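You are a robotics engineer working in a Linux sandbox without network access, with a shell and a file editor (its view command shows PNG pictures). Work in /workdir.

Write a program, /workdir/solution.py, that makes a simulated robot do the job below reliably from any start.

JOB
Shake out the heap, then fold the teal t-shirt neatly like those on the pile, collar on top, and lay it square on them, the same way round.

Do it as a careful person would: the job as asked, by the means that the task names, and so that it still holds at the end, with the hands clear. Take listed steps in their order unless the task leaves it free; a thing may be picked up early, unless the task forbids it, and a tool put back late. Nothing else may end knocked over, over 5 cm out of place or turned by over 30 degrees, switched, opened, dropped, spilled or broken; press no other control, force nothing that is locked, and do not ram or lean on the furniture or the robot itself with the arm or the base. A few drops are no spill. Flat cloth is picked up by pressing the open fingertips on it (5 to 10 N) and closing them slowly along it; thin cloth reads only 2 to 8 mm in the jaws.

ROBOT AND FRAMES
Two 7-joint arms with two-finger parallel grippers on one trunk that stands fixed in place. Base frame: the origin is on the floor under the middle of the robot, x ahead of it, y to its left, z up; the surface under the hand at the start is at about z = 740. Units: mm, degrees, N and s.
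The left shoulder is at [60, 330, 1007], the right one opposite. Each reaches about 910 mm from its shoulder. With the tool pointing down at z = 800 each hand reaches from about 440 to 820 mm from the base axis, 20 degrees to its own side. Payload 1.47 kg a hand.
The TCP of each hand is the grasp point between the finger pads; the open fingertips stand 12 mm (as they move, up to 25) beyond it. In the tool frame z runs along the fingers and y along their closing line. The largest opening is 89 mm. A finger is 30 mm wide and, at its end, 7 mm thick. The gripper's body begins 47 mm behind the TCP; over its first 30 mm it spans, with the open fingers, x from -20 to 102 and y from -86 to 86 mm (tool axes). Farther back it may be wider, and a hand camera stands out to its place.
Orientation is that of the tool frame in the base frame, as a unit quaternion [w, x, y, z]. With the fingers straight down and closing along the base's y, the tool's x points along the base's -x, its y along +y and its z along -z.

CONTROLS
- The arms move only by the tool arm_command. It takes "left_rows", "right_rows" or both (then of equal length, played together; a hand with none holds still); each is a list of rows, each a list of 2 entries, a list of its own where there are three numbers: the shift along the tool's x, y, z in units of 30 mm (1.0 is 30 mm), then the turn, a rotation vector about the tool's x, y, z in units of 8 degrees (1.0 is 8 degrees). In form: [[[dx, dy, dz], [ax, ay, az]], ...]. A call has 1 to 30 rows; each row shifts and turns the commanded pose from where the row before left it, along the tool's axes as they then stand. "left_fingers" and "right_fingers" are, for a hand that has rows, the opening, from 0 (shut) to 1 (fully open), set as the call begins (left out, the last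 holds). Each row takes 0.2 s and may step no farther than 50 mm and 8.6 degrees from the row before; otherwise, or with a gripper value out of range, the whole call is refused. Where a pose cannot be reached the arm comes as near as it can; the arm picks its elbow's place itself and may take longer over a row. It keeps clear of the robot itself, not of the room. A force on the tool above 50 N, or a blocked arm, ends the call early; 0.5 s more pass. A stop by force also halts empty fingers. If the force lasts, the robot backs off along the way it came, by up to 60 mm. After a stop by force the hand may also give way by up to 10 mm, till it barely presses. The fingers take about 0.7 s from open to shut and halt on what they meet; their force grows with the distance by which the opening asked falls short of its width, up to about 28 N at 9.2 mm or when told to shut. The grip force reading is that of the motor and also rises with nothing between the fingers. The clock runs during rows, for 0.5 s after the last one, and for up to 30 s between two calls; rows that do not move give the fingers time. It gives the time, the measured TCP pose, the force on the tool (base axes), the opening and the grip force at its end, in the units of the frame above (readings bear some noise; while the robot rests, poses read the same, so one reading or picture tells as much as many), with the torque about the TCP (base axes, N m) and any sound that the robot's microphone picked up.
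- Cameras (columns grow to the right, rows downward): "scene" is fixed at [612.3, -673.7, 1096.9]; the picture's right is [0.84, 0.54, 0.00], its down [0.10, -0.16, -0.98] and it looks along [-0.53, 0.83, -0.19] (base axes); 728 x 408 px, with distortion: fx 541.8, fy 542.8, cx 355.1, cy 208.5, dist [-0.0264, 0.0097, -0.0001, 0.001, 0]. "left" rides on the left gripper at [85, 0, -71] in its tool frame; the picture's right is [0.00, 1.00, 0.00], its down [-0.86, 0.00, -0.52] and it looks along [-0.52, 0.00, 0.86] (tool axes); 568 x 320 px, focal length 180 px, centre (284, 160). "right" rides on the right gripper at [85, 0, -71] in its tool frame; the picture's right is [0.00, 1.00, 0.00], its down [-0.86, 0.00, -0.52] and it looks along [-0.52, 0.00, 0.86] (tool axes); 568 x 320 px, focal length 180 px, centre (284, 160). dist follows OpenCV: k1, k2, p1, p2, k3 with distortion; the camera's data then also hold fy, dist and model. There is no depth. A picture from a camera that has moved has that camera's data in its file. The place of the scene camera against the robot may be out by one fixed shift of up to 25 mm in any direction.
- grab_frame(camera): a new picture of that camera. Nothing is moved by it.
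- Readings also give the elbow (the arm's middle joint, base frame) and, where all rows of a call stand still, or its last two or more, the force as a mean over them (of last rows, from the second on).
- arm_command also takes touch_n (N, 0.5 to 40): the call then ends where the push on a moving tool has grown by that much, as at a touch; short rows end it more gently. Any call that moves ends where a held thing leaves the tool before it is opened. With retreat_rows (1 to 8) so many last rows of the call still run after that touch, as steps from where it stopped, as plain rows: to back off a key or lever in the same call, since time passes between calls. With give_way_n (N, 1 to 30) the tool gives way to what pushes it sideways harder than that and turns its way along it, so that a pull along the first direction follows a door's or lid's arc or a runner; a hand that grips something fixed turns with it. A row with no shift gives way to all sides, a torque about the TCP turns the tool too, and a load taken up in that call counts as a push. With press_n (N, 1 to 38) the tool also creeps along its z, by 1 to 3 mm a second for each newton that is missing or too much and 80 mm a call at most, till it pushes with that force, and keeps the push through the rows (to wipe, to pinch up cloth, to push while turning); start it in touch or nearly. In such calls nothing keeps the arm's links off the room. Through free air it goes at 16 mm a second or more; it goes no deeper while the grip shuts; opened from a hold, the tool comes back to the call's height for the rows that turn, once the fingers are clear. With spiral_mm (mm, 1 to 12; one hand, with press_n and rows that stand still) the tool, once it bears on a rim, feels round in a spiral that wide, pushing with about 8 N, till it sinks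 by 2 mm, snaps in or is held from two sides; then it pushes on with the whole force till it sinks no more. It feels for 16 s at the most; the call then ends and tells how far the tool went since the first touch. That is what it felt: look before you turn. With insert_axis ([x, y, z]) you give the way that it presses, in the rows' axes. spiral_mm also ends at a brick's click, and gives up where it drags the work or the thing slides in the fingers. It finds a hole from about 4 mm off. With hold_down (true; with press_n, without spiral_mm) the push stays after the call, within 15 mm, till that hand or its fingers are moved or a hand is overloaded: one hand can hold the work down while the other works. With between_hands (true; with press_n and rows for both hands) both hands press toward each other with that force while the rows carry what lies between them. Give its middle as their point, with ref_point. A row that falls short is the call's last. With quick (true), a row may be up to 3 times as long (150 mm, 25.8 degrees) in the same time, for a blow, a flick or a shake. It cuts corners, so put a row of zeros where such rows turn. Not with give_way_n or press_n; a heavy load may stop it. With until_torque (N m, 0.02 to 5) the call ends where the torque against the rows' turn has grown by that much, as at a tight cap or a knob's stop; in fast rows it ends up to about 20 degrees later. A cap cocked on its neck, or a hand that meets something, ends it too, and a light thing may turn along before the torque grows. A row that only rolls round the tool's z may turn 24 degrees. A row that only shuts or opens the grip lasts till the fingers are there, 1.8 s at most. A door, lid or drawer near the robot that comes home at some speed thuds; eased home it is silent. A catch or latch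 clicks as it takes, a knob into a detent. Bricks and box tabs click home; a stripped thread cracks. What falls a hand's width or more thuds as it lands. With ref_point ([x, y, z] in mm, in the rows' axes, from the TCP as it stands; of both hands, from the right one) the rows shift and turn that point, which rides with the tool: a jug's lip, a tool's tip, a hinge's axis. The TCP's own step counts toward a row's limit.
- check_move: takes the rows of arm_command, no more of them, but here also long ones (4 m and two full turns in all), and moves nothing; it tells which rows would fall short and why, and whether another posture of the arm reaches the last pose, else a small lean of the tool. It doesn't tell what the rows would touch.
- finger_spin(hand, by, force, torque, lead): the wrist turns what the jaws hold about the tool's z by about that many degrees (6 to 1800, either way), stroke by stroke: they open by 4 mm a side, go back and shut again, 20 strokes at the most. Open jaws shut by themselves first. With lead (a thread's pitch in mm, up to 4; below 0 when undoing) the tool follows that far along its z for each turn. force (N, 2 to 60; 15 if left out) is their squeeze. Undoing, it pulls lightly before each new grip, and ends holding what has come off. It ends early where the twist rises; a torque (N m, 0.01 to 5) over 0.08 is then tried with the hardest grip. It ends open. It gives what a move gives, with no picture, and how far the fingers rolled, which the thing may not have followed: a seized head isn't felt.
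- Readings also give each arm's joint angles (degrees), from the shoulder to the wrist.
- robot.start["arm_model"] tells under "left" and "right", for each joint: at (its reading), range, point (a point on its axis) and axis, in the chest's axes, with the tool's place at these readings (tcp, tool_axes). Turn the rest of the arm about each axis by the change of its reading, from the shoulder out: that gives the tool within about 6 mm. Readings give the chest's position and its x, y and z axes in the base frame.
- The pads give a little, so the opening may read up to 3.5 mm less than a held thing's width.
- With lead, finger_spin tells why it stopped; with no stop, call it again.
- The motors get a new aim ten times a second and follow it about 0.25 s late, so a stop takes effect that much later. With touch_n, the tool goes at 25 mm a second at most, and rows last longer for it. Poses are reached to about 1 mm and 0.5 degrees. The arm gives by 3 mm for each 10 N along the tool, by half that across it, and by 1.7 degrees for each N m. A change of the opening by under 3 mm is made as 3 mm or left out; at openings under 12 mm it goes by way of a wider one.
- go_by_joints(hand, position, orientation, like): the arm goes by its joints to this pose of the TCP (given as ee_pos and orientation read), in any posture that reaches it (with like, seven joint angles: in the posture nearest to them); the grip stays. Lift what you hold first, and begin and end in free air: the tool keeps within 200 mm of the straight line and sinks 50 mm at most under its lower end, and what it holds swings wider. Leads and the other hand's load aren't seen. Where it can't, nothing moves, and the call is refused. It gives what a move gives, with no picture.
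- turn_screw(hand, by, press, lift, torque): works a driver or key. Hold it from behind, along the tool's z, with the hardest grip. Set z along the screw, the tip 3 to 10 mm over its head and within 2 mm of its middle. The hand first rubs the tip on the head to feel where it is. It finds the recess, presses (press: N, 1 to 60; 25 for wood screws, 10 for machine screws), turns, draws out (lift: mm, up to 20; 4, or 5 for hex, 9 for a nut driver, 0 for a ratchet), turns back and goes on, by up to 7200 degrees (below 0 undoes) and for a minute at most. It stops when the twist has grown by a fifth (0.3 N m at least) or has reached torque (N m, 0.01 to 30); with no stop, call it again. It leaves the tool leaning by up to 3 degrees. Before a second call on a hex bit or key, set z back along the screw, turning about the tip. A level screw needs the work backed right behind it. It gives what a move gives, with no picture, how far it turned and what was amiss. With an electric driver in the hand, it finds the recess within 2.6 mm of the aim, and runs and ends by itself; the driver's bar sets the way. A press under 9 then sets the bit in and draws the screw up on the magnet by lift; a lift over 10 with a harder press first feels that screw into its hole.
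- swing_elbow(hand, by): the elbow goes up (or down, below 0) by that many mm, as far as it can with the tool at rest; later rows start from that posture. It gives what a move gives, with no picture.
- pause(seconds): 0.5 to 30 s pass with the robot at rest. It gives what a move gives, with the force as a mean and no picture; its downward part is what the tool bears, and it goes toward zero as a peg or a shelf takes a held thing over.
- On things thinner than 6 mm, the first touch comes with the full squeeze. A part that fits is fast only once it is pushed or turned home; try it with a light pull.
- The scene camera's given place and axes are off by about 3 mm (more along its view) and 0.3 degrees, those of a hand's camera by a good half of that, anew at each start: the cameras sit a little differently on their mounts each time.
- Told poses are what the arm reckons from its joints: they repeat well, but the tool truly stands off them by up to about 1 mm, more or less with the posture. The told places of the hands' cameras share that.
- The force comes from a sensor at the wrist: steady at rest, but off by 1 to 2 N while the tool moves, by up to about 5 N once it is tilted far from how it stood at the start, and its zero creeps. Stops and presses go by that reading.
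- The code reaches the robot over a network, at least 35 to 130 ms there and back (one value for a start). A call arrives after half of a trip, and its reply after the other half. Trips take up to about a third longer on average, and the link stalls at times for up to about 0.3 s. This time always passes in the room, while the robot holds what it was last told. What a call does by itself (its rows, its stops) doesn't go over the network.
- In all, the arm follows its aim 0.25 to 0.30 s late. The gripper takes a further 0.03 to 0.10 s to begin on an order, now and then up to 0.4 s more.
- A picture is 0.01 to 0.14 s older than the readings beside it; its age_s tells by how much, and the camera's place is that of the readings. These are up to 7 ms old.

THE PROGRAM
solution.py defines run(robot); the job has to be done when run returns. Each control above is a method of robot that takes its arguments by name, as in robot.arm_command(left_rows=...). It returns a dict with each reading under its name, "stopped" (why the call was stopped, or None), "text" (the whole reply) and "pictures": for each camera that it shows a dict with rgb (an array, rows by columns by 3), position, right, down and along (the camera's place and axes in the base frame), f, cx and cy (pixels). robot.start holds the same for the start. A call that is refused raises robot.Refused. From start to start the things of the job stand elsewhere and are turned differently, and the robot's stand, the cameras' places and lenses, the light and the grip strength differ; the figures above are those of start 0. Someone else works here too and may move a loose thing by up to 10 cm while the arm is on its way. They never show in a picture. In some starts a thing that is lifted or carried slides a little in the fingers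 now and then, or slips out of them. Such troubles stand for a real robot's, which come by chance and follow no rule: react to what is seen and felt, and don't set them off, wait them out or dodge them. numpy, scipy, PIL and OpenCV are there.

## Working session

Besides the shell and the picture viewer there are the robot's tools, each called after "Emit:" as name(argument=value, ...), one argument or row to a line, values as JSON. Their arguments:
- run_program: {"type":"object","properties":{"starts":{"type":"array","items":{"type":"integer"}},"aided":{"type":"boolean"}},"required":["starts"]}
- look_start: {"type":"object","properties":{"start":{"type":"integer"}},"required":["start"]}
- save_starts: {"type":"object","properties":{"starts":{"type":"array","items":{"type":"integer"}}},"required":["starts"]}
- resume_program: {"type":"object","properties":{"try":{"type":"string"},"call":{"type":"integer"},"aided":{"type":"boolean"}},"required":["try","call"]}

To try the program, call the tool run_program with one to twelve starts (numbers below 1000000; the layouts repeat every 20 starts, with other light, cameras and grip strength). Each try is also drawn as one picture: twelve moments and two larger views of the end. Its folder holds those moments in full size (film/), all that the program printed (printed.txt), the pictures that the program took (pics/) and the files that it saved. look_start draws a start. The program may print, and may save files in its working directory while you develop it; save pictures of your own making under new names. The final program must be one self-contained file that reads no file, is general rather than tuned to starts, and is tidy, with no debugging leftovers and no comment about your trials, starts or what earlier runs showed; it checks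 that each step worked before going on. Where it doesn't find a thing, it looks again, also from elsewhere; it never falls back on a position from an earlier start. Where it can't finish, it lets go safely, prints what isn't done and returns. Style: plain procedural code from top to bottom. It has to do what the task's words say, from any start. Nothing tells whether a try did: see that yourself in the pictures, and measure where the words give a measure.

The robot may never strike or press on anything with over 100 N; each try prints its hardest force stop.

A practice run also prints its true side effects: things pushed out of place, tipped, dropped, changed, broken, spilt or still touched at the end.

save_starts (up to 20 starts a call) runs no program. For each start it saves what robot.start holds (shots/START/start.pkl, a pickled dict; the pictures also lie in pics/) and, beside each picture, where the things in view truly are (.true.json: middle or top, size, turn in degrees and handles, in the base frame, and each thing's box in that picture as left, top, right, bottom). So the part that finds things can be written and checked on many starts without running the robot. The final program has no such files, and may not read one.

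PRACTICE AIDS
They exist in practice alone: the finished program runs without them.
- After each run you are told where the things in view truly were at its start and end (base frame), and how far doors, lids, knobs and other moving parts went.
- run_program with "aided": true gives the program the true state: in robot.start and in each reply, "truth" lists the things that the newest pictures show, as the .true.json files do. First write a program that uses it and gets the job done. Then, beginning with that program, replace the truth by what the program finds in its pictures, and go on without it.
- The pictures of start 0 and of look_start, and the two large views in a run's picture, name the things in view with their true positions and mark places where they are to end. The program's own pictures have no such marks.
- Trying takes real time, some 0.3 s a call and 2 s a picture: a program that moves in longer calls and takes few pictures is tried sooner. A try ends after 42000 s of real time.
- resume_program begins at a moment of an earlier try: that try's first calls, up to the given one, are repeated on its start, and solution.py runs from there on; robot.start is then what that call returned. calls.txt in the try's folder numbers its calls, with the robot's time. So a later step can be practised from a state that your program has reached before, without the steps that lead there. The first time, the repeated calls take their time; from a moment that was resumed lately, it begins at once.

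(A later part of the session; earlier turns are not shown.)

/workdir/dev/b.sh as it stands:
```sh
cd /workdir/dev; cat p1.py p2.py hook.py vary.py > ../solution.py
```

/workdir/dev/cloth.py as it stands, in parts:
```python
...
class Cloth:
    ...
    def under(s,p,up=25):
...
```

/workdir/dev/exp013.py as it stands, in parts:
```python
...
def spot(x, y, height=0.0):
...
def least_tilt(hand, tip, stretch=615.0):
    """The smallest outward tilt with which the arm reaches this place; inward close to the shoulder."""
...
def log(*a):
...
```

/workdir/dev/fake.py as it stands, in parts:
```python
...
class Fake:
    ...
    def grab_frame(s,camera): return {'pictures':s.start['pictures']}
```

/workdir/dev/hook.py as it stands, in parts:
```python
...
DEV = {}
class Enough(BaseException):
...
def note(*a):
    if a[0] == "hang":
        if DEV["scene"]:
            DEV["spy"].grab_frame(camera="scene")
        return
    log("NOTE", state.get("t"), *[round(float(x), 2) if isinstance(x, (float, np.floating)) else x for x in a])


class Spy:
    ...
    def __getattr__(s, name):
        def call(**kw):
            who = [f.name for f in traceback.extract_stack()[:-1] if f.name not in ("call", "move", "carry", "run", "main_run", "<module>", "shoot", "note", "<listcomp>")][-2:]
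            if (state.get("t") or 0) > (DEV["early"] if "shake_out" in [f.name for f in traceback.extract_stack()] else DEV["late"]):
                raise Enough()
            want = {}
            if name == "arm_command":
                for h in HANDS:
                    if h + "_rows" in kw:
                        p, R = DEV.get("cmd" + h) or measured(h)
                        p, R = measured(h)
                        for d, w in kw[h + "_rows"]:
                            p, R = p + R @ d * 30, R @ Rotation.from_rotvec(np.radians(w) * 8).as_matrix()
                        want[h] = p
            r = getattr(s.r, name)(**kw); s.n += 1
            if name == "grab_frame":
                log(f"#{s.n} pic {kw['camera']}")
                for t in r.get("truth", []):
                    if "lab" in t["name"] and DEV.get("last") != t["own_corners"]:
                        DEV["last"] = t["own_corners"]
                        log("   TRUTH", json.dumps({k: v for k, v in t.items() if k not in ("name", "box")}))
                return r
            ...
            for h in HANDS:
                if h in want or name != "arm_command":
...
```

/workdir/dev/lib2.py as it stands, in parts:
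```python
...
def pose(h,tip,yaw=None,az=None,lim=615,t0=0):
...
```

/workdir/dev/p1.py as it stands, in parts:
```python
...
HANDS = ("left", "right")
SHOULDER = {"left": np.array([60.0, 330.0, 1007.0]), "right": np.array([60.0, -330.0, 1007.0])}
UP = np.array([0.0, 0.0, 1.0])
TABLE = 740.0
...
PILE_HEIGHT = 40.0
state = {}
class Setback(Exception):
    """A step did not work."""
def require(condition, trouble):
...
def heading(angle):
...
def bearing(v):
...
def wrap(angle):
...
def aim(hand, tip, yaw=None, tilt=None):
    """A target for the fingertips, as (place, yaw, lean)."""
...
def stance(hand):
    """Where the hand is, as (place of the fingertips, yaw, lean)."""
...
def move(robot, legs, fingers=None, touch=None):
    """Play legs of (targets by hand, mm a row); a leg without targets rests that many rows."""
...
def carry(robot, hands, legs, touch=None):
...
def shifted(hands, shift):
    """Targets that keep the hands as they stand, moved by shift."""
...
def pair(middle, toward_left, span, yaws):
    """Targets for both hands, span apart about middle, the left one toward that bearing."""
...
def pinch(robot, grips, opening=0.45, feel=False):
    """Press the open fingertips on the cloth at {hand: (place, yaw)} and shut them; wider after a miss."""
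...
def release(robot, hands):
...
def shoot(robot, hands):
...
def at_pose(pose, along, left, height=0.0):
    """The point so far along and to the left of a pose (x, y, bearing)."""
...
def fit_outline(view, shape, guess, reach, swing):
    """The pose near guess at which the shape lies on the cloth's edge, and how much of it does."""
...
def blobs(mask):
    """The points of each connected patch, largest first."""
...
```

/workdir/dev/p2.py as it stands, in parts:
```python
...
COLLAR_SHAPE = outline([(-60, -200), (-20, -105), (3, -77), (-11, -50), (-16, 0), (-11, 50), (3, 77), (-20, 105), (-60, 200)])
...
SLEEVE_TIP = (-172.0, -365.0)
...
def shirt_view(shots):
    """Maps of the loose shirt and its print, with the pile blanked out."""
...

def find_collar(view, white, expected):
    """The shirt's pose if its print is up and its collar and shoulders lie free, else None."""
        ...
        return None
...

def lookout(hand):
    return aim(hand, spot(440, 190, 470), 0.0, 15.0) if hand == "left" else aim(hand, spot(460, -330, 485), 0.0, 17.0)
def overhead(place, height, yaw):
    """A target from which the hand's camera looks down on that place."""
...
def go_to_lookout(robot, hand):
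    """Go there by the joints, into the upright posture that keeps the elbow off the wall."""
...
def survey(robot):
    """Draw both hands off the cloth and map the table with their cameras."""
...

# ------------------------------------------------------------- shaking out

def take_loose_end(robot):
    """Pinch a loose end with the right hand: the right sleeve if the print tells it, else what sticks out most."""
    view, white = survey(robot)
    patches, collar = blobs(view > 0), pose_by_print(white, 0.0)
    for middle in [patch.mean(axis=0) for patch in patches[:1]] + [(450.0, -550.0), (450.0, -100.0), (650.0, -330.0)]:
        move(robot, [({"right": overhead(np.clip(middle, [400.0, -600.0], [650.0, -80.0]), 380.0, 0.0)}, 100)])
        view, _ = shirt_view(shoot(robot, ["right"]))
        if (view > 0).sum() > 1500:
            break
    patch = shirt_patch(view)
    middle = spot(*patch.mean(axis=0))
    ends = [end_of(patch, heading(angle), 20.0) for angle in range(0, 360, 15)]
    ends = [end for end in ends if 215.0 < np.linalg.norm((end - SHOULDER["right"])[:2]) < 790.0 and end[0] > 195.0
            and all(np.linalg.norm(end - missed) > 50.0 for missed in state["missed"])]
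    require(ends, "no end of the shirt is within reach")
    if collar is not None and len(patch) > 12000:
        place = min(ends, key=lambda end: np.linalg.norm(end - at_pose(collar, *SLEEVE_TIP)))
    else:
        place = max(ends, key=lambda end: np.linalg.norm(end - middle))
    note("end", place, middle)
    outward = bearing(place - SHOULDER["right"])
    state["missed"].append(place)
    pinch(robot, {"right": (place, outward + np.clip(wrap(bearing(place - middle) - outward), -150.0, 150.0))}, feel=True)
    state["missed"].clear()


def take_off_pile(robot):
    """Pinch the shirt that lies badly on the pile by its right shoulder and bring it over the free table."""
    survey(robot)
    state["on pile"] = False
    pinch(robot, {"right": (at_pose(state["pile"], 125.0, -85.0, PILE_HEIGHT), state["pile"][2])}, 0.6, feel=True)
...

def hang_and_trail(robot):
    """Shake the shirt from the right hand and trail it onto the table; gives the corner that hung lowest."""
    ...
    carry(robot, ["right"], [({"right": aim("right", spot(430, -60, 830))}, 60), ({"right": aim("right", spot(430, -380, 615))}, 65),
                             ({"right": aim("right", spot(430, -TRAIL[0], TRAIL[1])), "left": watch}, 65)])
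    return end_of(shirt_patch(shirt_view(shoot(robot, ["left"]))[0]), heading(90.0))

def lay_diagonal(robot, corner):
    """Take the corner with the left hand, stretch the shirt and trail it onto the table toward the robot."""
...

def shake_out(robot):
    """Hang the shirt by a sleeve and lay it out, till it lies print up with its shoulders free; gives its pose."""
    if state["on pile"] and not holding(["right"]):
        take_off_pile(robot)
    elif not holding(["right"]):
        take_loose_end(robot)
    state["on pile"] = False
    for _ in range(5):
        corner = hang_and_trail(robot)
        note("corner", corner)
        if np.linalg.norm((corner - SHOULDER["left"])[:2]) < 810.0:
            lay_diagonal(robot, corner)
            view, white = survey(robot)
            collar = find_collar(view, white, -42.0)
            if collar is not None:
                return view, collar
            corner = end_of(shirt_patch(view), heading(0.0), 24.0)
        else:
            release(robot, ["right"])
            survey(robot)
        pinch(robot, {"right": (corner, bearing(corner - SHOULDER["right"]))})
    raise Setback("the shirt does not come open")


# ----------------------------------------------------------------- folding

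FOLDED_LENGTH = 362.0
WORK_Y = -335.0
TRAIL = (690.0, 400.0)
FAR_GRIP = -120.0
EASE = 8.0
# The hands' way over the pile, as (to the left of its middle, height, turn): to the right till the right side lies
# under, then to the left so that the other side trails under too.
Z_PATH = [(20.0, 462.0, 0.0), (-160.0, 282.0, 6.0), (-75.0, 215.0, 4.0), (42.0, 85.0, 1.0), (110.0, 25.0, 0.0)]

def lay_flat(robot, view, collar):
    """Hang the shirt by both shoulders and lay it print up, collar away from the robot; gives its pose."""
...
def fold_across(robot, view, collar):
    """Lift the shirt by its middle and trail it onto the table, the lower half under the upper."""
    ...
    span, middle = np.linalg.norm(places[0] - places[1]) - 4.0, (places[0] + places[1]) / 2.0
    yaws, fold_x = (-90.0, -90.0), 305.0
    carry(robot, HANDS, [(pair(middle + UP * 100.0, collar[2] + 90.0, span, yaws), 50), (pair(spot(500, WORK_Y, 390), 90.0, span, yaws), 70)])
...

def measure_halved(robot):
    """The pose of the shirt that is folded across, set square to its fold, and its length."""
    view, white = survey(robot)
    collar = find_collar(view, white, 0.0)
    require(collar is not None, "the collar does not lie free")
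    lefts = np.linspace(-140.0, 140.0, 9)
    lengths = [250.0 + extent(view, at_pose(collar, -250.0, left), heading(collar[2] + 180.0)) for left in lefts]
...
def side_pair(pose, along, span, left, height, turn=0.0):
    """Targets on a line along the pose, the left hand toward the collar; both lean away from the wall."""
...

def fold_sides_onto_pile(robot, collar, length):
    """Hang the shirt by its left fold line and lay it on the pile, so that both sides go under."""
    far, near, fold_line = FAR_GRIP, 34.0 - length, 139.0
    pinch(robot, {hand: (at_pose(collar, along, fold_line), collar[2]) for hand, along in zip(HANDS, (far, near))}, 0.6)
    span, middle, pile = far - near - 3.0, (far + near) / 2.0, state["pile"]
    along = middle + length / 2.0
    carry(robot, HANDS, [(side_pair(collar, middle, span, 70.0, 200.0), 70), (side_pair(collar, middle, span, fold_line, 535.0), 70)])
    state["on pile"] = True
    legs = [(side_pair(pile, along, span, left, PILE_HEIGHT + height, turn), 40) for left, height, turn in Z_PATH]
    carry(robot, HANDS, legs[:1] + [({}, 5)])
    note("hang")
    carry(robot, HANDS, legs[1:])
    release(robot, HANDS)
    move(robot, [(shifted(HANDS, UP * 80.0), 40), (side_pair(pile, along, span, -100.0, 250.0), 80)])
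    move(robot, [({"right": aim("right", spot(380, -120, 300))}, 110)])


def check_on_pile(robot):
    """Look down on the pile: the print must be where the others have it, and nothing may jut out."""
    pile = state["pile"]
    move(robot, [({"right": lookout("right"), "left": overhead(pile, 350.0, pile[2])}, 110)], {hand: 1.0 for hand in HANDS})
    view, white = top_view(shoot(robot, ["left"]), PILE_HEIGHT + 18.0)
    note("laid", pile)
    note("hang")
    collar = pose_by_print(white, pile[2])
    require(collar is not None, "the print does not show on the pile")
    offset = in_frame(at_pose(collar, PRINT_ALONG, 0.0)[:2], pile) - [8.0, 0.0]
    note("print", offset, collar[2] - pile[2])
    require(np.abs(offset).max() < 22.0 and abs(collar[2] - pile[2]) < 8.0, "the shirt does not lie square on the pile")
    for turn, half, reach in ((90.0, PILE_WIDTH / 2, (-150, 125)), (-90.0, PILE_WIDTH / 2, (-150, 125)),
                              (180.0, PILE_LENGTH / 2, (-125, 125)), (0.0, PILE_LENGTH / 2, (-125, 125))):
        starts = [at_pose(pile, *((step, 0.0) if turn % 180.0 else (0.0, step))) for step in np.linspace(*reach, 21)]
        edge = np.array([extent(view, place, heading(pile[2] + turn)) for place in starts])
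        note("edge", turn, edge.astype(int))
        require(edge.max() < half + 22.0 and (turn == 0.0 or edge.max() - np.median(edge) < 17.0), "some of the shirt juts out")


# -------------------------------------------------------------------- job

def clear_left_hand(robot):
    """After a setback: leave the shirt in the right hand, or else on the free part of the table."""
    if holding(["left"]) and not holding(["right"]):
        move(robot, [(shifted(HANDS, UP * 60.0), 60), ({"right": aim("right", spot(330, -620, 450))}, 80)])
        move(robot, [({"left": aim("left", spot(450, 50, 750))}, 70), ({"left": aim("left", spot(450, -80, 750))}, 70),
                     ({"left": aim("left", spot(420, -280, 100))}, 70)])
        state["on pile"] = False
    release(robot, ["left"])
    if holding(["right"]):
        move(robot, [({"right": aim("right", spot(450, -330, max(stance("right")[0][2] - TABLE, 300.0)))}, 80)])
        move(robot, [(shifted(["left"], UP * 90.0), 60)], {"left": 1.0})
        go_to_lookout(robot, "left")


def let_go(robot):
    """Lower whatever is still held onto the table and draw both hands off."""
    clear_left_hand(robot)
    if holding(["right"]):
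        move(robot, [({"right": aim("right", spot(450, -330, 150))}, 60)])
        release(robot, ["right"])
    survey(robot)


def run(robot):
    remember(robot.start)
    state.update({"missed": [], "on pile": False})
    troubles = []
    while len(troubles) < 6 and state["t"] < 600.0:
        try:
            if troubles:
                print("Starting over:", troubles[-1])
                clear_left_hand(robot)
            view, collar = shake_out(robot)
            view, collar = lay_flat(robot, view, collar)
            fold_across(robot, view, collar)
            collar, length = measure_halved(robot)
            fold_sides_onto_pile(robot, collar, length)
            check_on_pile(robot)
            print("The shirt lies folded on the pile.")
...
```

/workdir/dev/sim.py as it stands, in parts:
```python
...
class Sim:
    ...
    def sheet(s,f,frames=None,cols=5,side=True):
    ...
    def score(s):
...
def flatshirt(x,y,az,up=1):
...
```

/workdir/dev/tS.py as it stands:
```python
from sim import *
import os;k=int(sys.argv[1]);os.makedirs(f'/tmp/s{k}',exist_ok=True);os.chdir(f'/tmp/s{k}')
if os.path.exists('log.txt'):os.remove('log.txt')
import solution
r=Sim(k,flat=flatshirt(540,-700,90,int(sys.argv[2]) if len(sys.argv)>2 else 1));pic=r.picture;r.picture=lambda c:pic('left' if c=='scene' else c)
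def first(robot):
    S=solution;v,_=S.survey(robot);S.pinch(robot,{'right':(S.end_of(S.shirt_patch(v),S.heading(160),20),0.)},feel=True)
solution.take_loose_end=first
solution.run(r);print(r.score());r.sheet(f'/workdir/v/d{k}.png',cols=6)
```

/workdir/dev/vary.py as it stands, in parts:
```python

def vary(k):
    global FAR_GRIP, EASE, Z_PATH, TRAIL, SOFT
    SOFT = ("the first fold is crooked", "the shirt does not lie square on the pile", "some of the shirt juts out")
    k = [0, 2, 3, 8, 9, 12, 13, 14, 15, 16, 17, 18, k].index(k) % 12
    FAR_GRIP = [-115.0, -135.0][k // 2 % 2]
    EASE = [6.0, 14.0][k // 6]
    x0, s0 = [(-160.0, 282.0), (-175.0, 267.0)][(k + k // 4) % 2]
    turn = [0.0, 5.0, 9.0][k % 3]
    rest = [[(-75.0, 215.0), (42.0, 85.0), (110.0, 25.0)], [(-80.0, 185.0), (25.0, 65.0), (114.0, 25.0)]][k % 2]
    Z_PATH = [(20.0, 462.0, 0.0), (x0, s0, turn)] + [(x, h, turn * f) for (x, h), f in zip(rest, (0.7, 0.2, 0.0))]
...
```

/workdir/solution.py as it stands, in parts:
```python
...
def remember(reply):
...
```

View /workdir/v/a.png

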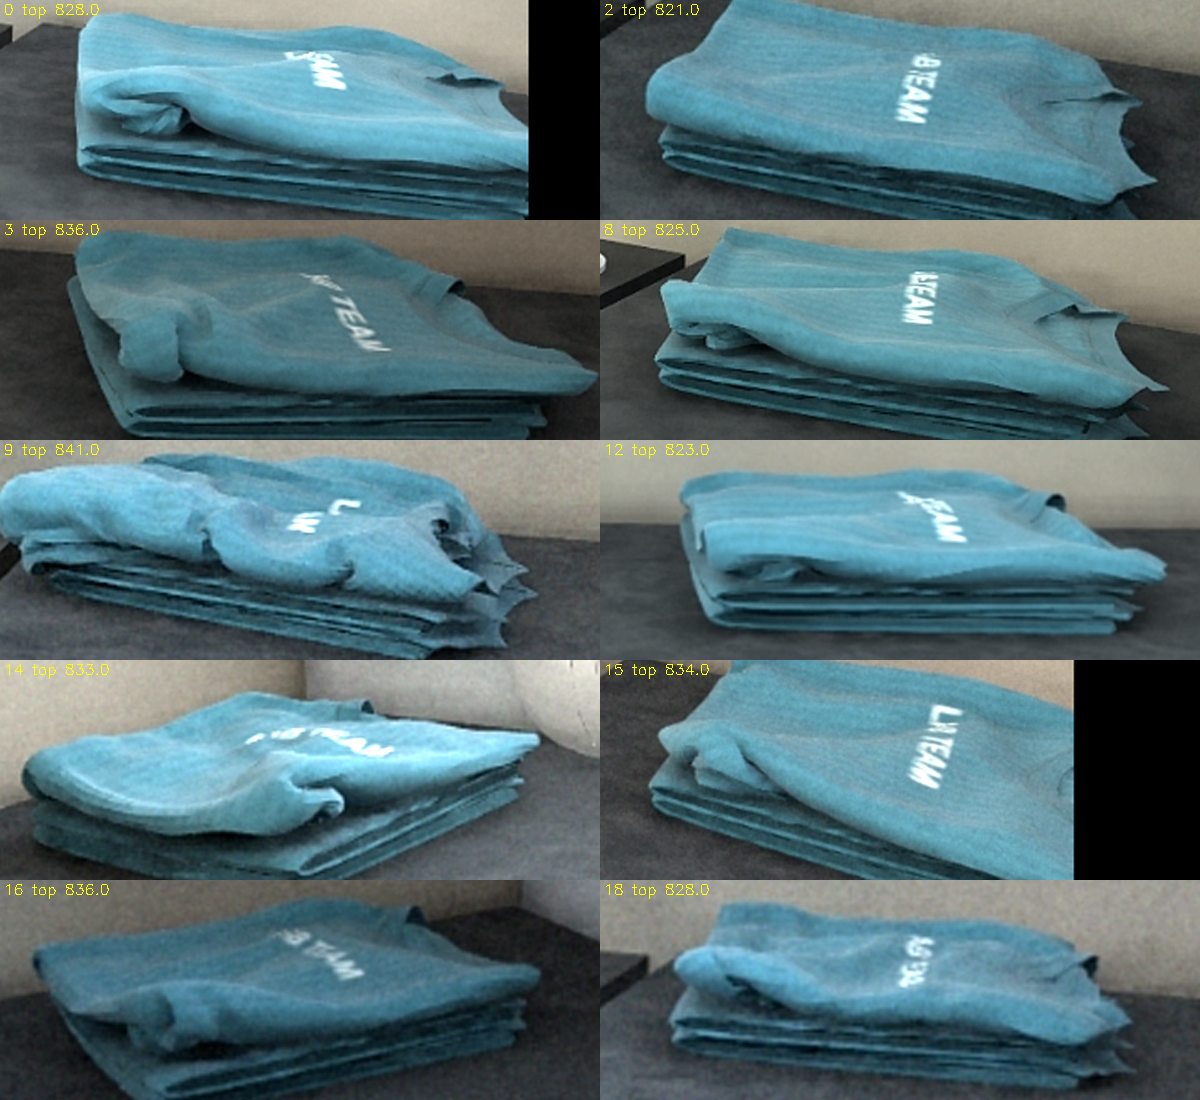

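```bash
cd /workdir/dev; python - <<'EOF'
import re,glob
for run in ('008','013'):
  for d in sorted(glob.glob(f'../runs/{run}_start*'),key=lambda s:int(s.split('start')[1])):
    L=open(d+'/log.txt').read().split('\n');out=[]
    for i,l in enumerate(L):
        m=re.match(r'#\d+ t=(\S+) w=\S+ (\S+) n=(\d+)',l)
        if m and m[2].endswith('/pinch') and m[3]=='1':
            ops=[re.search(r'op (\S+)',x)[1] for x in L[i+1:i+3] if x.startswith('     ')]
            if float(ops[0])<25:
                F=[re.search(r'F \[.*, (\S+)\]',x)[1] for x in L[i-len(ops):i] if x.startswith('     ')]
                out.append(m[2].split('/')[0][:9]+':'+','.join(ops)+' F'+','.join(F))
    print(d[8:],' | '.join(out))
EOF
python - <<'EOF'
import sys;sys.path.insert(0,'/workdir');import solution as S,numpy as np
for x,h in ((712,375),(712,420),(690,420),(670,420),(650,400)):
    print(x,h,S.least_tilt('left',S.spot(x,-125,h)),S.least_tilt('right',S.spot(x,-545,h)))
EOF
```

```text
008_start0 take_loos:4.8 F17 | lay_diago:3.6 F-6 | lay_flat:3.6,3.6 F-4,19 | fold_acro:3.6,4.0 F-31,60 | fold_side:4.4,4.8 F43,-153
008_start1 take_loos:5.3 F0 | lay_diago:4.3 F1 | lay_flat:4.0,5.0 F6,15 | fold_acro:4.3,5.0 F-36,64 | fold_side:6.9,7.6 F41,-156
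008_start2 take_loos:4.4 F3 | lay_diago:7.6 F-2 | shake_out:4.4 F6 | lay_diago:4.8 F-11
008_start3 take_loos:4.4 F17 | lay_diago:4.8 F-2 | shake_out:3.2 F6 | lay_diago:4.8 F-6
008_start4 take_loos:4.8 F-2 | lay_diago:3.6 F2 | lay_flat:4.0,5.2 F3,16 | fold_acro:4.0,3.6 F-35,66 | fold_side:7.2,7.9 F42,-154
008_start5 take_loos:5.0 F-1 | lay_diago:7.3 F4 | lay_flat:4.0,4.0 F4,18 | fold_side:5.6,6.9 F42,-152
008_start6 take_loos:6.1 F-1 | lay_diago:7.2 F7 | lay_flat:4.0,3.6 F7,25 | fold_acro:6.5,4.0 F-30,62 | fold_side:4.0,6.1 F40,-148
008_start7 take_loos:4.7 F0 | lay_diago:7.9 F5 | lay_flat:4.0,3.2 F2,12 | fold_acro:3.6,3.6 F-21,53 | fold_side:7.6,5.0 F40,-158
008_start8 take_loos:4.8 F18 | lay_diago:4.4 F-6 | shake_out:4.0 F3 | lay_diago:4.4 F-8
008_start9 take_loos:5.3 F-2 | lay_diago:6.4 F8 | lay_flat:4.4,4.0 F2,17 | fold_acro:4.4,4.4 F-38,68 | fold_side:7.3,7.7 F41,-155
008_start10 take_loos:4.0 F0 | lay_diago:4.4 F-2 | lay_flat:3.6,4.4 F7,8 | fold_acro:4.0,3.6 F-32,60 | fold_side:8.4,6.4 F58,-154
008_start11 take_loos:2.9 F-1 | lay_diago:6.1 F0 | lay_flat:3.6,4.3 F2,17 | fold_acro:3.2,3.6 F-34,62 | fold_side:6.8,6.8 F41,-153
013_start0 take_loos:5.2 F123 | lay_diago:7.6 F7 | lay_flat:3.6,3.6 F0,22 | fold_acro:4.4,3.6 F-33,63 | fold_side:6.8,4.0 F41,22
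013_start2 take_loos:3.2 F3 | lay_diago:4.4 F1 | lay_flat:3.2,4.4 F4,14 | fold_acro:4.4,4.4 F-31,63 | fold_side:7.2,8.4 F42,20
013_start3 take_loos:4.4 F123 | lay_diago:4.4 F6 | lay_flat:3.6,4.4 F6,13 | fold_acro:4.4,4.1 F-28,58 | fold_side:6.8,5.6 F55,26
013_start8 take_loos:6.0 F123 | lay_diago:3.2 F3 | lay_flat:3.6,3.2 F7,15 | fold_acro:4.4,4.8 F-32,61 | fold_side:7.6,6.4 F41,21
013_start9 take_loos:4.8 F0 | lay_diago:4.0 F2 | lay_flat:2.9,4.4 F2,17 | fold_acro:4.0,4.8 F-30,62 | fold_side:6.8,4.0 F42,22
013_start12 take_loos:6.3 F-2 | lay_diago:3.5 F4 | lay_flat:3.8,3.8 F7,11 | fold_acro:3.8,4.5 F-31,61 | fold_side:6.6,6.3 F42,19
013_start13 take_loos:4.4 F123 | lay_diago:7.5 F2 | shake_out:3.6 F6
013_start14 take_loos:4.8 F-1 | lay_diago:3.2 F4 | lay_flat:4.0,4.5 F8,16 | fold_acro:3.5,3.5 F-34,64 | fold_side:7.7,5.6 F55,23
013_start15 take_loos:3.2 F123 | lay_diago:4.0 F4 | lay_flat:5.1,3.5 F7,12 | fold_acro:2.9,4.5 F-34,67 | fold_side:8.0,5.6 F42,19
013_start16 take_loos:5.3 F-1 | lay_diago:4.3 F5 | lay_flat:4.0,4.0 F2,13 | fold_acro:2.8,4.3 F-35,64 | fold_side:6.8,8.1 F42,20
013_start17 take_loos:4.5 F-2 | lay_diago:3.3 F1 | lay_flat:3.9,3.9 F3,18 | fold_acro:3.9,4.5 F-34,65
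013_start18 take_loos:4.5 F0 | lay_diago:4.0 F4 | lay_flat:3.2,3.5 F2,17 | fold_acro:4.0,3.5 F-33,65 | fold_side:7.2,7.2 F56,20
712 375 42.0 21.5
712 420 47.0 27.0
690 420 43.0 23.5
670 420 40.0 20.5
650 400 34.5 15.0
```

```bash
cd /workdir/dev; cp p1.py p1_013.py; cp p2.py p2_013.py; python - <<'EOF'
s=open('p2.py').read()
a=s.index('def find_collar'); b=s.index('def lookout')
s=s[:a]+'''def find_collar(view, white):
    """The shirt's pose if its print is up and its collar and shoulders lie free, else None."""
    guess = pose_by_print(white, 0.0)
    if guess is None:
        note("collar", None)
        return None
    collar, match = fit_outline(view, COLLAR_SHAPE, guess, 20.0, 6.0)
    note("collar", guess, collar, match)
    return collar if match > 0.65 else None


'''+s[b:]
a=s.index('# ------------------------------------------------------------- shaking out'); b=s.index('def hang_and_trail')
s=s[:a]+'''# ------------------------------------------------------------- shaking out

def find_shirt(robot):
    """Maps of the loose shirt, taken from right above it; other places are tried if it does not show."""
    patches = blobs(survey(robot)[0] > 0)
    for middle in [patch.mean(axis=0) for patch in patches[:1]] + [(450.0, -550.0), (450.0, -100.0), (650.0, -330.0)]:
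        move(robot, [({"right": overhead(np.clip(middle, [400.0, -600.0], [650.0, -80.0]), 380.0, 0.0)}, 100)])
        view, white = shirt_view(shoot(robot, ["right"]))
        if (view > 0).sum() > 1500:
            break
    return view, white


def take_end(robot, view, white, otherwise=None):
    """Pinch an end with the right hand: the right sleeve if the print tells it, else the end nearest to
    the given place, else the one that sticks out most."""
    patch, collar = shirt_patch(view), pose_by_print(white, 0.0)
    middle = spot(*patch.mean(axis=0))
    ends = [end_of(patch, heading(angle), 20.0) for angle in range(0, 360, 15)]
    ends = [end for end in ends if 215.0 < np.linalg.norm((end - SHOULDER["right"])[:2]) < 790.0 and end[0] > 195.0
            and all(np.linalg.norm(end - missed) > 50.0 for missed in state["missed"])]
    require(ends, "no end of the shirt is within reach")
    wanted = at_pose(collar, *SLEEVE_TIP) if collar is not None and len(patch) > 9000 else otherwise
    place = min(ends, key=lambda end: -np.linalg.norm(end - middle) if wanted is None else np.linalg.norm(end - wanted))
    note("end", place, middle, collar, len(patch))
    outward = bearing(place - SHOULDER["right"])
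    state["missed"].append(place)
    pinch(robot, {"right": (place, outward + np.clip(wrap(bearing(place - middle) - outward), -150.0, 150.0))}, feel=True)
    state["missed"].clear()


'''+s[b:]
s=s.replace('spot(430, -TRAIL[0], TRAIL[1])','spot(430, -690, 400)').replace('''["left"]))[0]), heading(90.0))''','''["left"]))[0]), heading(90.0), 22.0)''')
a=s.index('def shake_out'); b=s.index('# The hands\' way over the pile')
s=s[:a]+'''def shake_out(robot):
    """Hang the shirt by a sleeve and lay it out, till it lies print up with its shoulders free; gives its pose."""
    if not holding(["right"]):
        take_end(robot, *find_shirt(robot))
    for _ in range(5):
        corner = hang_and_trail(robot)
        note("corner", corner)
        if np.linalg.norm((corner - SHOULDER["left"])[:2]) < 810.0:
            lay_diagonal(robot, corner)
            view, white = survey(robot)
            collar = find_collar(view, white)
            if collar is not None and abs(collar[2]) < 72.0:
                return view, collar
            corner = end_of(shirt_patch(view), heading(0.0))
        else:
            release(robot, ["right"])
            view, white = survey(robot)
        take_end(robot, view, white, corner)
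    raise Setback("the shirt does not come open")


# ----------------------------------------------------------------- folding

FOLDED_LENGTH = 362.0
WORK_Y = -335.0
'''+s[b:]
s=s.replace("Z_PATH = [(20.0, 462.0, 0.0), (-160.0, 282.0, 6.0), (-75.0, 215.0, 4.0), (42.0, 85.0, 1.0), (110.0, 25.0, 0.0)]",
 "Z_PATH = [(20.0, 462.0, 0.0), (-175.0, 267.0, 4.0), (-80.0, 185.0, 3.0), (25.0, 65.0, 1.0), (112.0, 25.0, 0.0)]")
a=s.index('    yaws, fold_x = (-90.0'); b=s.index('def measure_halved')
s=s[:a]+'''    yaws = (-90.0, -90.0)
    carry(robot, HANDS, [(pair(middle + UP * 100.0, collar[2] + 90.0, span, yaws), 50), (pair(spot(500, WORK_Y, 415), 90.0, span, yaws), 70)])
    note("span", span)
    span = tauten(robot, span + 45.0) - 8.0
    note("span", span)
    path = [(705, 408, 48), (685, 368, 40), (620, 330, 45), (405, 85, 48), (303, 30, 40), (295, 16, 20)]
    legs = [(pair(spot(x, WORK_Y, height), 90.0, span, yaws), pace) for x, height, pace in path]
    carry(robot, HANDS, legs[:1] + [({}, 4)] + legs[1:])
    release(robot, HANDS)


'''+s[b:]
s=s.replace('collar = find_collar(view, white, 0.0)\n    require(collar is not None, "the collar does not lie free")\n',
 '''collar = find_collar(view, white)
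    require(collar is not None, "the collar does not lie free")
    sleeves = [max(extent(view, at_pose(collar, along, 0.0), heading(collar[2] + turn)) for along in (-140.0, -180.0, -220.0)) for turn in (90.0, -90.0)]
    note("sleeves", sleeves)
    require(sleeves[0] > 258.0, "the left sleeve is caught between the layers")
''')
a=s.index('def fold_sides_onto_pile'); b=s.index('def check_on_pile')
s=s[:a]+'''def fold_sides_onto_pile(robot, collar, length):
    """Hang the shirt by its left fold line and lay it on the pile, so that both sides go under."""
    far, near, fold_line = -120.0, 34.0 - length, 133.0
    grips = {hand: (at_pose(collar, along, fold_line), collar[2]) for hand, along in zip(HANDS, (far, near))}
    pinch(robot, grips, 0.6)
    if state["left_opening"] < BOTH_HALVES:
        pinch(robot, {"left": grips["left"]}, 0.8)
    require(state["left_opening"] > BOTH_HALVES, "the lower half is not in the fingers")
    span, middle, pile = far - near - 3.0, (far + near) / 2.0, state["pile"]
    along = middle + length / 2.0
    carry(robot, HANDS, [(side_pair(collar, middle, span, 70.0, 200.0), 70), (side_pair(collar, middle, span, fold_line, 535.0), 70)])
    state["on pile"] = True
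    legs = [(side_pair(pile, along, span, left, PILE_HEIGHT + height, turn), 40) for left, height, turn in Z_PATH]
    carry(robot, HANDS, legs[:1] + [({}, 5)])
    note("hang")
    carry(robot, HANDS, legs[1:])
    release(robot, HANDS)
    move(robot, [(shifted(HANDS, UP * 60.0), 40)])
    pat_flat(robot)
    move(robot, [(side_pair(pile, along, span, -100.0, 250.0), 80)])
    move(robot, [({"right": aim("right", spot(380, -120, 300))}, 110)])


def pat_flat(robot):
    """Press both side folds down with the fingertips."""
    note("top")
    for left in PAT["lefts"]:
        above, near, down = (side_pair(state["pile"], -55.0, 205.0, left, PILE_HEIGHT + height) for height in (85.0, 40.0, PAT["height"]))
        move(robot, [(above, 70), (near, 40)], {hand: PAT["opening"] for hand in HANDS})
        move(robot, [(down, 10)], touch=PAT["force"])
        move(robot, [(above, 30)])
        note("top")


'''+s[b:]
s=s.replace("WORK_Y = -335.0\n","WORK_Y = -335.0\nBOTH_HALVES = 5.3           # the least opening of fingers that hold both halves of the shirt\n")
a=s.index('def clear_left_hand'); b=s.index('def let_go')
s=s[:a]+'''def clear_left_hand(robot):
    """After a setback: leave the shirt in the right hand, or else on the free part of the table."""
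    on_pile, state["on pile"] = state["on pile"], False
    if on_pile and not holding(["left"]) and not holding(["right"]):
        pile = state["pile"]
        survey(robot)
        pinch(robot, {"left": (at_pose(pile, 20.0, 95.0, PILE_HEIGHT), pile[2])}, 0.6, feel=True)
    if holding(["left"]) and not holding(["right"]):
        move(robot, [(shifted(HANDS, UP * 90.0), 60), ({"right": aim("right", spot(330, -640, 450))}, 80)])
        yaw = stance("left")[1]
        move(robot, [({"left": aim("left", spot(x, y, height), yaw)}, 65)
                     for x, y, height in ((450, 100, 600), (430, -340, 540), (430, -310, 460), (400, -20, 90), (400, 0, 40))])
    release(robot, ["left"])
    if holding(["right"]):
        move(robot, [({"right": aim("right", spot(450, -330, max(stance("right")[0][2] - TABLE, 300.0)))}, 80)])
        move(robot, [(shifted(["left"], UP * 90.0), 60)], {"left": 1.0})
        go_to_lookout(robot, "left")


'''+s[b:]
open('p2.py','w').write(s)

h=open('hook.py').read()
h=h.replace('''    if a[0] == "hang":''','''    if a[0] == "top":
        if DEV["scene"]:
            DEV["spy"].grab_frame(camera="left"); DEV["spy"].grab_frame(camera="scene")
        return
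    if a[0] in DEV.get("force", ()):
        log("NOTE", state.get("t"), *a); DEV["force"] = (); DEV["forced"] = a[0]
        raise Setback("forced at " + a[0])
    if a[0] == "flat" and DEV.get("forced") == "done":
        log("NOTE", state.get("t"), *a); raise Enough()
    if a[0] == "hang":''').replace('''DEV.get("last") != t["own_corners"]''','''DEV.get("last") != (t["own_corners"], t["top_z"])''').replace('''DEV["last"] = t["own_corners"]''','''DEV["last"] = (t["own_corners"], t["top_z"])''')
open('hook.py','w').write(h)
s=open('p2.py').read().replace('''            check_on_pile(robot)
''','''            check_on_pile(robot)
            note("done")
''');open('p2.py','w').write(s)
open('vary.py','w').write('''

def vary(k):
    global PAT
    k = [1, 3, 4, 5, 6, 7, 9, 10, 11, 13, 17, 19, k].index(k) % 12
    DEV.update(early=235, late=265, force=[("done",), ("done",), ("flat",), ("done",), ("done",), ("sleeves",)][k % 6])
    PAT = {"lefts": (118.0, -118.0), "height": [4.0, 10.0][k % 2], "force": [15.0, 8.0][k % 2], "opening": [0.3, 0.0, 0.55][k // 2 % 3]}
    log("vary", k, DEV["force"], PAT)
''')
EOF
cat > dry.py <<'EOF'


real_vary = vary


def vary(k):
    """Arm-only rehearsal: nominal sightings, no cloth is touched."""
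    global holding, leg_poses, find_collar, pose_by_print, extent, end_of, shirt_patch, tauten, take_end, SOFT, BOTH_HALVES
    real_vary(k); DEV.update(scene=False, early=999, late=200, force=("done",))
    SOFT = ("the print does not show on the pile", "the first fold is crooked", "the shirt does not lie square on the pile", "some of the shirt juts out", "the left sleeve is caught between the layers")
    BOTH_HALVES = -5
    g = np.random.default_rng(k); old_poses, old_tauten = leg_poses, tauten
    holding = lambda hands: all(state[h + "_opening"] < 22 for h in hands)
    def lifted(hand, target):
        tip, yaw, lean = target
        if np.hypot(tip[0] - 325, tip[1] + 90) < 260 and tip[2] < 915 and not (state.get("on pile") and tip[1] > 60):
            return aim(hand, np.array([tip[0], tip[1], 915.0]), yaw)
        return tip + UP * (4 if tip[2] < 750 else 0), yaw, lean
    def leg_poses(hand, start, end):
        return old_poses(hand, lifted(hand, start) if start[0][2] < 900 and not state.get("on pile") and 0 else start, lifted(hand, end))
    calls = []
    def find_collar(v, w):
        calls.append(1)
        return np.array([g.uniform(465, 550), g.uniform(-470, -410), g.uniform(-53, -44)]) if len(calls) % 2 else np.array([652.0, -335.0, g.uniform(-2, 4)])
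    pose_by_print = lambda w, e: np.array([795.0, -335.0, g.uniform(-3, 3)])
    extent = lambda v, p, d: 112.0 if d[0] < -0.9 else 80.0 if d[0] > 0.5 else 225.0
    end_of = lambda *a: spot(g.uniform(325, 450), g.uniform(-260, -190))
    shirt_patch = lambda v: None
    def tauten(robot, most):
        return old_tauten(robot, min(most, 770.0) if most > 600 else most - 25)
    def take_end(robot, *a):
        if DEV.get("forced"):
            raise Enough()
        pinch(robot, {"right": (spot(260, -190), -115.0) if k % 2 else (spot(393, 10), 57.0)})
EOF
sh b.sh; timeout 550 python tS.py 2 -1 2>&1 | tail -12; grep -c . /tmp/s2/log.txt; grep NOTE /tmp/s2/log.txt | cut -c1-150 | tail -22
```

```text
   pinch left layers [2, 1, 2, 1] uv [-192.  575.]
   pinch right layers [2, 2, 2, 2] uv [291. 492.]
   pinch left layers [2, 2, 2, 2] uv [-201.  282.]
   pinch right layers [2, 2, 2, 2] uv [197. 260.]
   pinch left layers [4, 3, 4, 4] uv [[-180, 0], [-180, 30], [-150, 540], [-120, 0], [-120, 30], [-120, 510], [-120, 540], [-90, 510], [-90, 540]]
   pinch right layers [4, 4, 4, 4] uv [[-180, 210], [-180, 240], [-180, 300], [-180, 330], [-120, 210], [-120, 240], [-120, 300], [-120, 330]]
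   pinch left layers [2, 2, 4, 4] uv [[-180, 540], [-180, 570], [-90, 0], [-90, 30], [-90, 510], [-90, 540], [-60, 540]]
Starting over: the lower half is not in the fingers
   !! call 80 {'arm-arm': -15} {'right': [-7.0, -17.0, 6.0, 119.0, 2.0, 79.0, -2.0]}
Starting over: the shirt is not in sight
time cap
{'collar': -295, 'fold': -156, 'left': -908, 'right': -821, 'neck': -940, 'up': False, 'top': 400, 'low': -38}
288
NOTE 51.8 collar None
NOTE 51.8 end [ 548.  -137.6  740. ] [ 364.3 -200.8  740. ] None 17142
NOTE 68.6 corner [ 396.4 -352.4  740. ]
NOTE 78.8 span 715.61
NOTE 95.4 pile [526.8 200.9   8.2] 0.94
NOTE 95.4 collar None
NOTE 95.4 end [ 572.9 -196.1  740. ] [ 338.4 -224.4  740. ] None 18803
NOTE 112.3 corner [ 386.2 -263.6  740. ]
NOTE 122.9 span 761.52
NOTE 139.5 pile [526.8 200.9   8.2] 0.97
NOTE 139.5 collar [ 416.1 -486.4  -56.8] [ 402.1 -482.4  -61.3] 0.73
NOTE 166.1 pile [526.8 200.9   8.2] 0.97
NOTE 166.1 flat [ 811.5 -300.6    6.2]
NOTE 166.1 across [237.0, 204.0]
NOTE 173.7 span 381.0
NOTE 175.0 span 412.34
NOTE 191.9 pile [526.8 200.9   8.2] 0.97
NOTE 191.9 collar [ 644.4 -355.6   -5.6] [ 632.4 -351.6   -6.3] 0.84
NOTE 191.9 sleeves [291.0, 252.0]
NOTE 191.9 halved [ 632.4 -351.6   -6.3] 372.67 2.37 [361.0, 370.0, 373.0, 373.0, 373.0, 376.0, 376.0, 376.0, 376.0]
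NOTE 201.3 setback the lower half is not in the fingers
NOTE 219.2 setback the shirt is not in sight
```

```bash
cd /workdir/dev; python - <<'EOF'
s=open('p2.py').read()
a=s.index('def shake_out'); b=s.index('# ----------------------------------------------------------------- folding')
s=s[:a]+'''def shake_out(robot, lowest):
    """Hang the shirt by a sleeve and lay it out, till it lies print up with its shoulders free; gives its pose."""
    view, white = find_shirt(robot)
    for _ in range(4):
        take_end(robot, view, white, lowest)
        corner = hang_and_trail(robot)
        note("corner", corner)
        require(np.linalg.norm((corner - SHOULDER["left"])[:2]) < 810.0, "the shirt is not held by an end")
        lay_diagonal(robot, corner)
        view, white = survey(robot)
        collar = find_collar(view, white)
        if collar is not None and abs(collar[2]) < 72.0:
            return view, collar
        lowest = end_of(shirt_patch(view), heading(0.0))
    raise Setback("the shirt does not come open")


'''+s[b:]
s=s.replace('''        pinch(robot, {"left": grips["left"]}, 0.8)''','''        release(robot, ["left"])
        pinch(robot, {"left": grips["left"]}, 0.8)''')
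a=s.index('# -------------------------------------------------------------------- job')
s=s[:a]+'''# -------------------------------------------------------------------- job

def take_off_pile(robot):
    """Pinch the shirt that lies badly on the pile near its left edge and lift that a little."""
    pile = state["pile"]
    survey(robot)
    pinch(robot, {"left": (at_pose(pile, 20.0, 95.0, PILE_HEIGHT), pile[2])}, 0.6, feel=True)
    carry(robot, ["left"], [(shifted(["left"], UP * 90.0), 60)])


def put_down(robot):
    """Trail what is held in the air onto the free table and let go; gives the place of the end that hung lowest."""
    aloft = [hand for hand in HANDS if holding([hand]) and stance(hand)[0][2] > TABLE + 50.0]
    release(robot, [hand for hand in HANDS if hand not in aloft[-1:]])
    if not aloft:
        return None
    move(robot, [(shifted(["right"], UP * 40.0), 60), ({"right": aim("right", spot(380, -600, 500))}, 80)])
    if aloft[-1] == "right":
        move(robot, [(shifted(["left"], UP * 90.0), 60)])
        go_to_lookout(robot, "left")
        path = [(430, -100, 640), (430, -130, 480), (430, -560, 90), (430, -600, 40)]
    else:
        path = [(450, 100, 600), (430, -340, 540), (430, -310, 460), (400, -20, 90), (400, 0, 40)]
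    hand = aloft[-1]
    move(robot, [({hand: aim(hand, spot(*place), stance(hand)[1])}, 65) for place in path])
    release(robot, [hand])
    return spot(430.0, 0.0 if hand == "right" else -450.0)


def run(robot):
    remember(robot.start)
    state.update({"missed": [], "on pile": False})
    troubles, lowest = [], None
    while len(troubles) < 10 and state["t"] < 600.0:
        try:
            if troubles:
                print("Starting over:", troubles[-1])
                on_pile, state["on pile"] = state["on pile"], False
                if on_pile and not any(holding([hand]) for hand in HANDS):
                    take_off_pile(robot)
                lowest = put_down(robot)
            view, collar = shake_out(robot, lowest)
            view, collar = lay_flat(robot, view, collar)
            fold_across(robot, view, collar)
            collar, length = measure_halved(robot)
            fold_sides_onto_pile(robot, collar, length)
            check_on_pile(robot)
            note("done")
            print("The shirt lies folded on the pile.")
            return
        except (Setback, robot.Refused) as trouble:
            troubles.append(str(trouble))
            note("setback", str(trouble))
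    print("Not done: the shirt is not folded neatly on the pile;", troubles[-1])
    try:
        put_down(robot)
        survey(robot)
    except (Setback, robot.Refused) as trouble:
        print("The hands could not be drawn off:", trouble)
'''
s=s.replace('def take_end(robot, view, white, otherwise=None):','def take_end(robot, view, white, otherwise):')
open('p2.py','w').write(s)
h=open('hook.py').read()
h=h.replace('''DEV["forced"] = a[0]''','''DEV["forced"] = a[0]''')
open('hook.py','w').write(h)
open('tS.py','w').write('''from sim import *
import os;k=int(sys.argv[1]);os.makedirs(f'/tmp/s{k}',exist_ok=True);os.chdir(f'/tmp/s{k}')
if os.path.exists('log.txt'):os.remove('log.txt')
import solution as S
r=Sim(k,flat=flatshirt(540,-700,90,int(sys.argv[2]) if len(sys.argv)>2 else 1));pic=r.picture;r.picture=lambda c:pic('left' if c=='scene' else c)
te=S.take_end;S.BOTH_HALVES=0
def first(robot,v,*a):
    S.take_end=te;S.pinch(robot,{'right':(S.end_of(S.shirt_patch(v),S.heading(160),20),0.)},feel=True)
S.take_end=first
ov=S.vary
def vary(k):
    ov(k);S.DEV.update(early=500,late=500,cpu=2000)
S.vary=vary
S.run(r);print(r.score());r.sheet(f'/workdir/v/d{k}.png',cols=8)
''')
EOF
sh b.sh; nproc; for k in 1 4 7; do (timeout 560 python tS.py $k -1 > /tmp/o$k.txt 2>&1 &) ; done; sleep 200; for k in 1 4 7; do echo == $k; grep -v "pinch " /tmp/o$k.txt | cut -c1-200| tail -8; grep NOTE /tmp/s$k/log.txt | grep -v " pile \| edge\| span" | cut -c1-130 | tail -16; done
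```

```text
2
== 1
NOTE 25.6 corner [ 343.1 -249.1  740. ]
NOTE 52.3 collar [ 546.9 -423.6  -42.2] [ 542.9 -411.6  -41.5] 0.93
NOTE 78.7 flat [ 811.9 -344.5   -1.2]
NOTE 78.7 across [228.0, 225.0]
NOTE 104.2 collar [ 635.6 -339.6    0. ] [ 631.6 -333.6    0. ] 0.96
NOTE 104.2 sleeves [288.0, 300.0]
NOTE 104.2 halved [ 631.6 -333.6    0. ] 364.67 -0.08 [367.0, 364.0, 364.0, 364.0, 364.0, 364.0, 364.0, 367.0, 364.0]
NOTE 140.4 laid [486.7 238.3   0. ]
NOTE 140.4 print [-0.5  3.1] 3.76
NOTE 140.4 setback some of the shirt juts out
NOTE 177.5 end [ 304.5 -242.6  740. ] [ 394.6 -105.5  740. ] [594.6 -92.4 -14.8] 10159
NOTE 189.5 setback the fingers caught no cloth
NOTE 202.3 end [ 354.9 -254.6  740. ] [ 399.8 -106.2  740. ] [611.4 -86.6  -8.3] 10054
NOTE 219.7 setback the shirt is not in sight
NOTE 245.2 end [ 475.5 -554.5  740. ] [ 443.8 -368.8  740. ] [ 594.5 -247.1   23.2] 12892
NOTE 262.1 setback the shirt is not in sight
== 4
NOTE 217.8 end [ 429.8 -613.9  740. ] [ 401.4 -315.5  740. ] [ 526.8 -397.3    5.5] 13336
NOTE 234.8 corner [ 458.9 -400.3  740. ]
NOTE 234.8 setback the shirt is not held by an end
NOTE 260.3 end [ 429.3 -608.1  740. ] [ 416.1 -312.3  740. ] [ 547.  -438.    -7.6] 13820
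NOTE 277.5 corner [ 493.3 -456.6  740. ]
NOTE 277.5 setback the shirt is not held by an end
NOTE 303.0 end [ 413.7 -634.   740. ] [ 416.5 -315.2  740. ] [ 543.8 -447.8   -6.1] 13790
NOTE 314.8 setback the fingers caught no cloth
NOTE 327.4 end [ 491.3 -506.   740. ] [ 416.4 -315.1  740. ] [ 543.8 -447.8   -6.2] 13798
NOTE 344.2 corner [ 381.8 -413.5  740. ]
NOTE 344.2 setback the shirt is not held by an end
NOTE 369.7 end [ 428.8 -623.1  740. ] [ 417. -294.  740.] [ 545.1 -534.8  -28.7] 14656
NOTE 381.4 setback the fingers caught no cloth
NOTE 394.0 end [ 521.8 -452.8  740. ] [ 416.9 -294.2  740. ] [ 545.3 -534.1  -28.4] 14658
NOTE 410.6 corner [ 426.3 -497.1  740. ]
NOTE 410.6 setback the shirt is not held by an end
== 7
NOTE 179.9 sleeves [297.0, 291.0]
NOTE 179.9 setback forced at sleeves
NOTE 191.2 end [ 466.3 -614.2  740. ] [ 433.1 -329.7  740. ] [ 633.5 -335.2    0.2] 18914
NOTE 208.2 corner [ 382.6 -360.1  740. ]
NOTE 234.2 collar [ 510.3 -413.2  -53.3] [ 506.3 -401.2  -53.3] 0.96
NOTE 260.6 flat [ 802.8 -339.8    0.8]
NOTE 260.6 across [228.0, 219.0]
NOTE 286.2 collar [ 628.5 -328.4    3.1] [ 620.5 -318.4    4.6] 0.88
NOTE 286.2 sleeves [291.0, 294.0]
NOTE 286.2 halved [ 620.5 -318.4    4.6] 358.0 -3.43 [367.0, 364.0, 361.0, 358.0, 358.0, 358.0, 358.0, 352.0, 346.0]
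NOTE 321.8 laid [534.4 224.6   8.2]
NOTE 321.8 print [19.6  0.9] 3.23
NOTE 321.8 setback some of the shirt juts out
NOTE 359.0 end [ 370.2 -290.3  740. ] [ 392. -116.  740.] [601.3 -22.7  12.9] 8939
NOTE 376.2 corner [ 396.  -557.3  740. ]
NOTE 376.2 setback the shirt is not held by an end
```

```bash
cd /workdir/dev; pkill -f tS.py; python - <<'EOF'
s=open('p2.py').read()
s=s.replace('''def take_end(robot, view, white, otherwise):
    """Pinch an end with the right hand: the right sleeve if the print tells it, else the end nearest to
    the given place, else the one that sticks out most."""''','''def take_end(robot, view, white, wanted):
    """Pinch an end with the right hand: the one nearest to the wanted place if there is one, else the right
    sleeve if the print tells it, else the one that sticks out most."""''')
s=s.replace('''    wanted = at_pose(collar, *SLEEVE_TIP) if collar is not None and len(patch) > 9000 else otherwise
''','''    if wanted is None and collar is not None and len(patch) > 12000:
        wanted = at_pose(collar, *SLEEVE_TIP)
''')
s=s.replace('''        lowest = end_of(shirt_patch(view), heading(0.0))
''','''        lowest = end_of(shirt_patch(view), heading(0.0)) if pose_by_print(white, 0.0) is None else None
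''')
s=s.replace("path = [(450, 100, 600), (430, -340, 540), (430, -310, 460), (400, -20, 90), (400, 0, 40)]","path = [(450, 100, 620), (420, -350, 620), (420, -330, 500), (420, -80, 280), (420, -20, 40)]")
s=s.replace('''return spot(430.0, 0.0 if hand == "right" else -450.0)''','''return spot(430.0, 400.0 if hand == "right" else -900.0)''')
open('p2.py','w').write(s)
EOF
sh b.sh; sed -i 's/early=500,late=500/early=290,late=290/' tS.py; for k in 1 6; do (timeout 560 python tS.py $k -1 > /tmp/o$k.txt 2>&1 &) ; done; sleep 150; for k in 1 6; do echo == $k; cut -c1-150 /tmp/o$k.txt| tail -8; grep NOTE /tmp/s$k/log.txt | grep -v " pile \| edge\| span" | cut -c1-130 | tail -10; done
```

```text
== 1
   !! call 91 right pinch layers [1, 0, 1, 0]
   pinch right layers [1, 0, 1, 0] uv [-183.  589.]
Starting over: the shirt is not in sight
   !! call 107 right pinch layers [5, 0, 2, 2]
   pinch right layers [5, 0, 2, 2] uv [[150, 300], [180, 300], [180, 330], [210, 270], [210, 300], [210, 360]]
Starting over: the shirt is not in sight
time cap
{'collar': -79, 'fold': -9, 'left': -595, 'right': -712, 'neck': -573, 'up': True, 'top': 56, 'low': -38}
NOTE 104.2 halved [ 631.6 -333.6    0. ] 364.67 -0.08 [367.0, 364.0, 364.0, 364.0, 364.0, 364.0, 364.0, 367.0, 364.0]
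NOTE 140.4 laid [486.7 238.3   0. ]
NOTE 140.4 print [-0.5  3.1] 3.76
NOTE 140.4 setback some of the shirt juts out
NOTE 177.5 end [ 365.8 -192.3  740. ] [399.4 -57.8 740. ] [618.9 -40.3  -0.6] 6929
NOTE 194.7 setback the shirt is not in sight
NOTE 220.2 end [ 459.1 -226.4  740. ] [ 477.9 -418.3  740. ] [ 634.6 -320.1   31.9] 11686
NOTE 237.2 setback the shirt is not in sight
NOTE 262.7 end [ 308.3 -195.7  740. ] [ 382.4 -397.9  740. ] [ 435.1 -299.3   65. ] 9088
NOTE 280.0 setback the shirt is not in sight
== 6
NOTE 104.5 halved [ 625.1 -332.     2.4] 365.67 -3.52 [370.0, 376.0, 370.0, 370.0, 364.0, 364.0, 361.0, 361.0, 355.0]
NOTE 140.7 laid [508.4 211.8  -9.8]
NOTE 140.7 print [19.3 47.7] 2.53
NOTE 140.7 setback the shirt does not lie square on the pile
NOTE 177.8 end [ 391.9 -170.7  740. ] [390.2 -45.2 740. ] None 6244
NOTE 195.0 setback the shirt is not in sight
NOTE 220.5 end [ 305.  -292.3  740. ] [ 397.8 -435.   740. ] None 9112
NOTE 238.5 setback the shirt is not in sight
NOTE 264.0 end [ 436.  -213.6  740. ] [ 434.5 -397.1  740. ] None 10747
NOTE 281.0 setback the shirt is not in sight
```

```bash
cd /workdir/dev; grep "pinch" /tmp/o1.txt | tail -6 | cut -c1-170; grep "pinch" /tmp/o6.txt | tail -6| cut -c1-170; python -c "
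from PIL import Image
im=Image.open('/workdir/v/d1.png');print(im.size);w,h=im.size
im.crop((0,int(h*.45),w,h)).save('/workdir/v/a.png')"
```

```text
   !! call 75 right pinch layers [2, 0, 4, 4]
   pinch right layers [2, 0, 4, 4] uv [[180, 330], [180, 360], [210, 270], [210, 300], [240, 360]]
   !! call 91 right pinch layers [1, 0, 1, 0]
   pinch right layers [1, 0, 1, 0] uv [-183.  589.]
   !! call 107 right pinch layers [5, 0, 2, 2]
   pinch right layers [5, 0, 2, 2] uv [[150, 300], [180, 300], [180, 330], [210, 270], [210, 300], [210, 360]]
   !! call 75 right pinch layers [2, 0, 4, 0]
   pinch right layers [2, 0, 4, 0] uv [[180, 270], [180, 300], [180, 330], [210, 360]]
   !! call 91 right pinch layers [2, 4, 2, 0]
   pinch right layers [2, 4, 2, 0] uv [[-120, 630], [-90, 600], [-90, 630], [-60, 630], [-30, 630]]
   !! call 107 right pinch layers [2, 0, 3, 0]
   pinch right layers [2, 0, 3, 0] uv [[150, 120], [150, 150], [210, 120], [210, 150], [210, 180]]
(2560, 1400)
```

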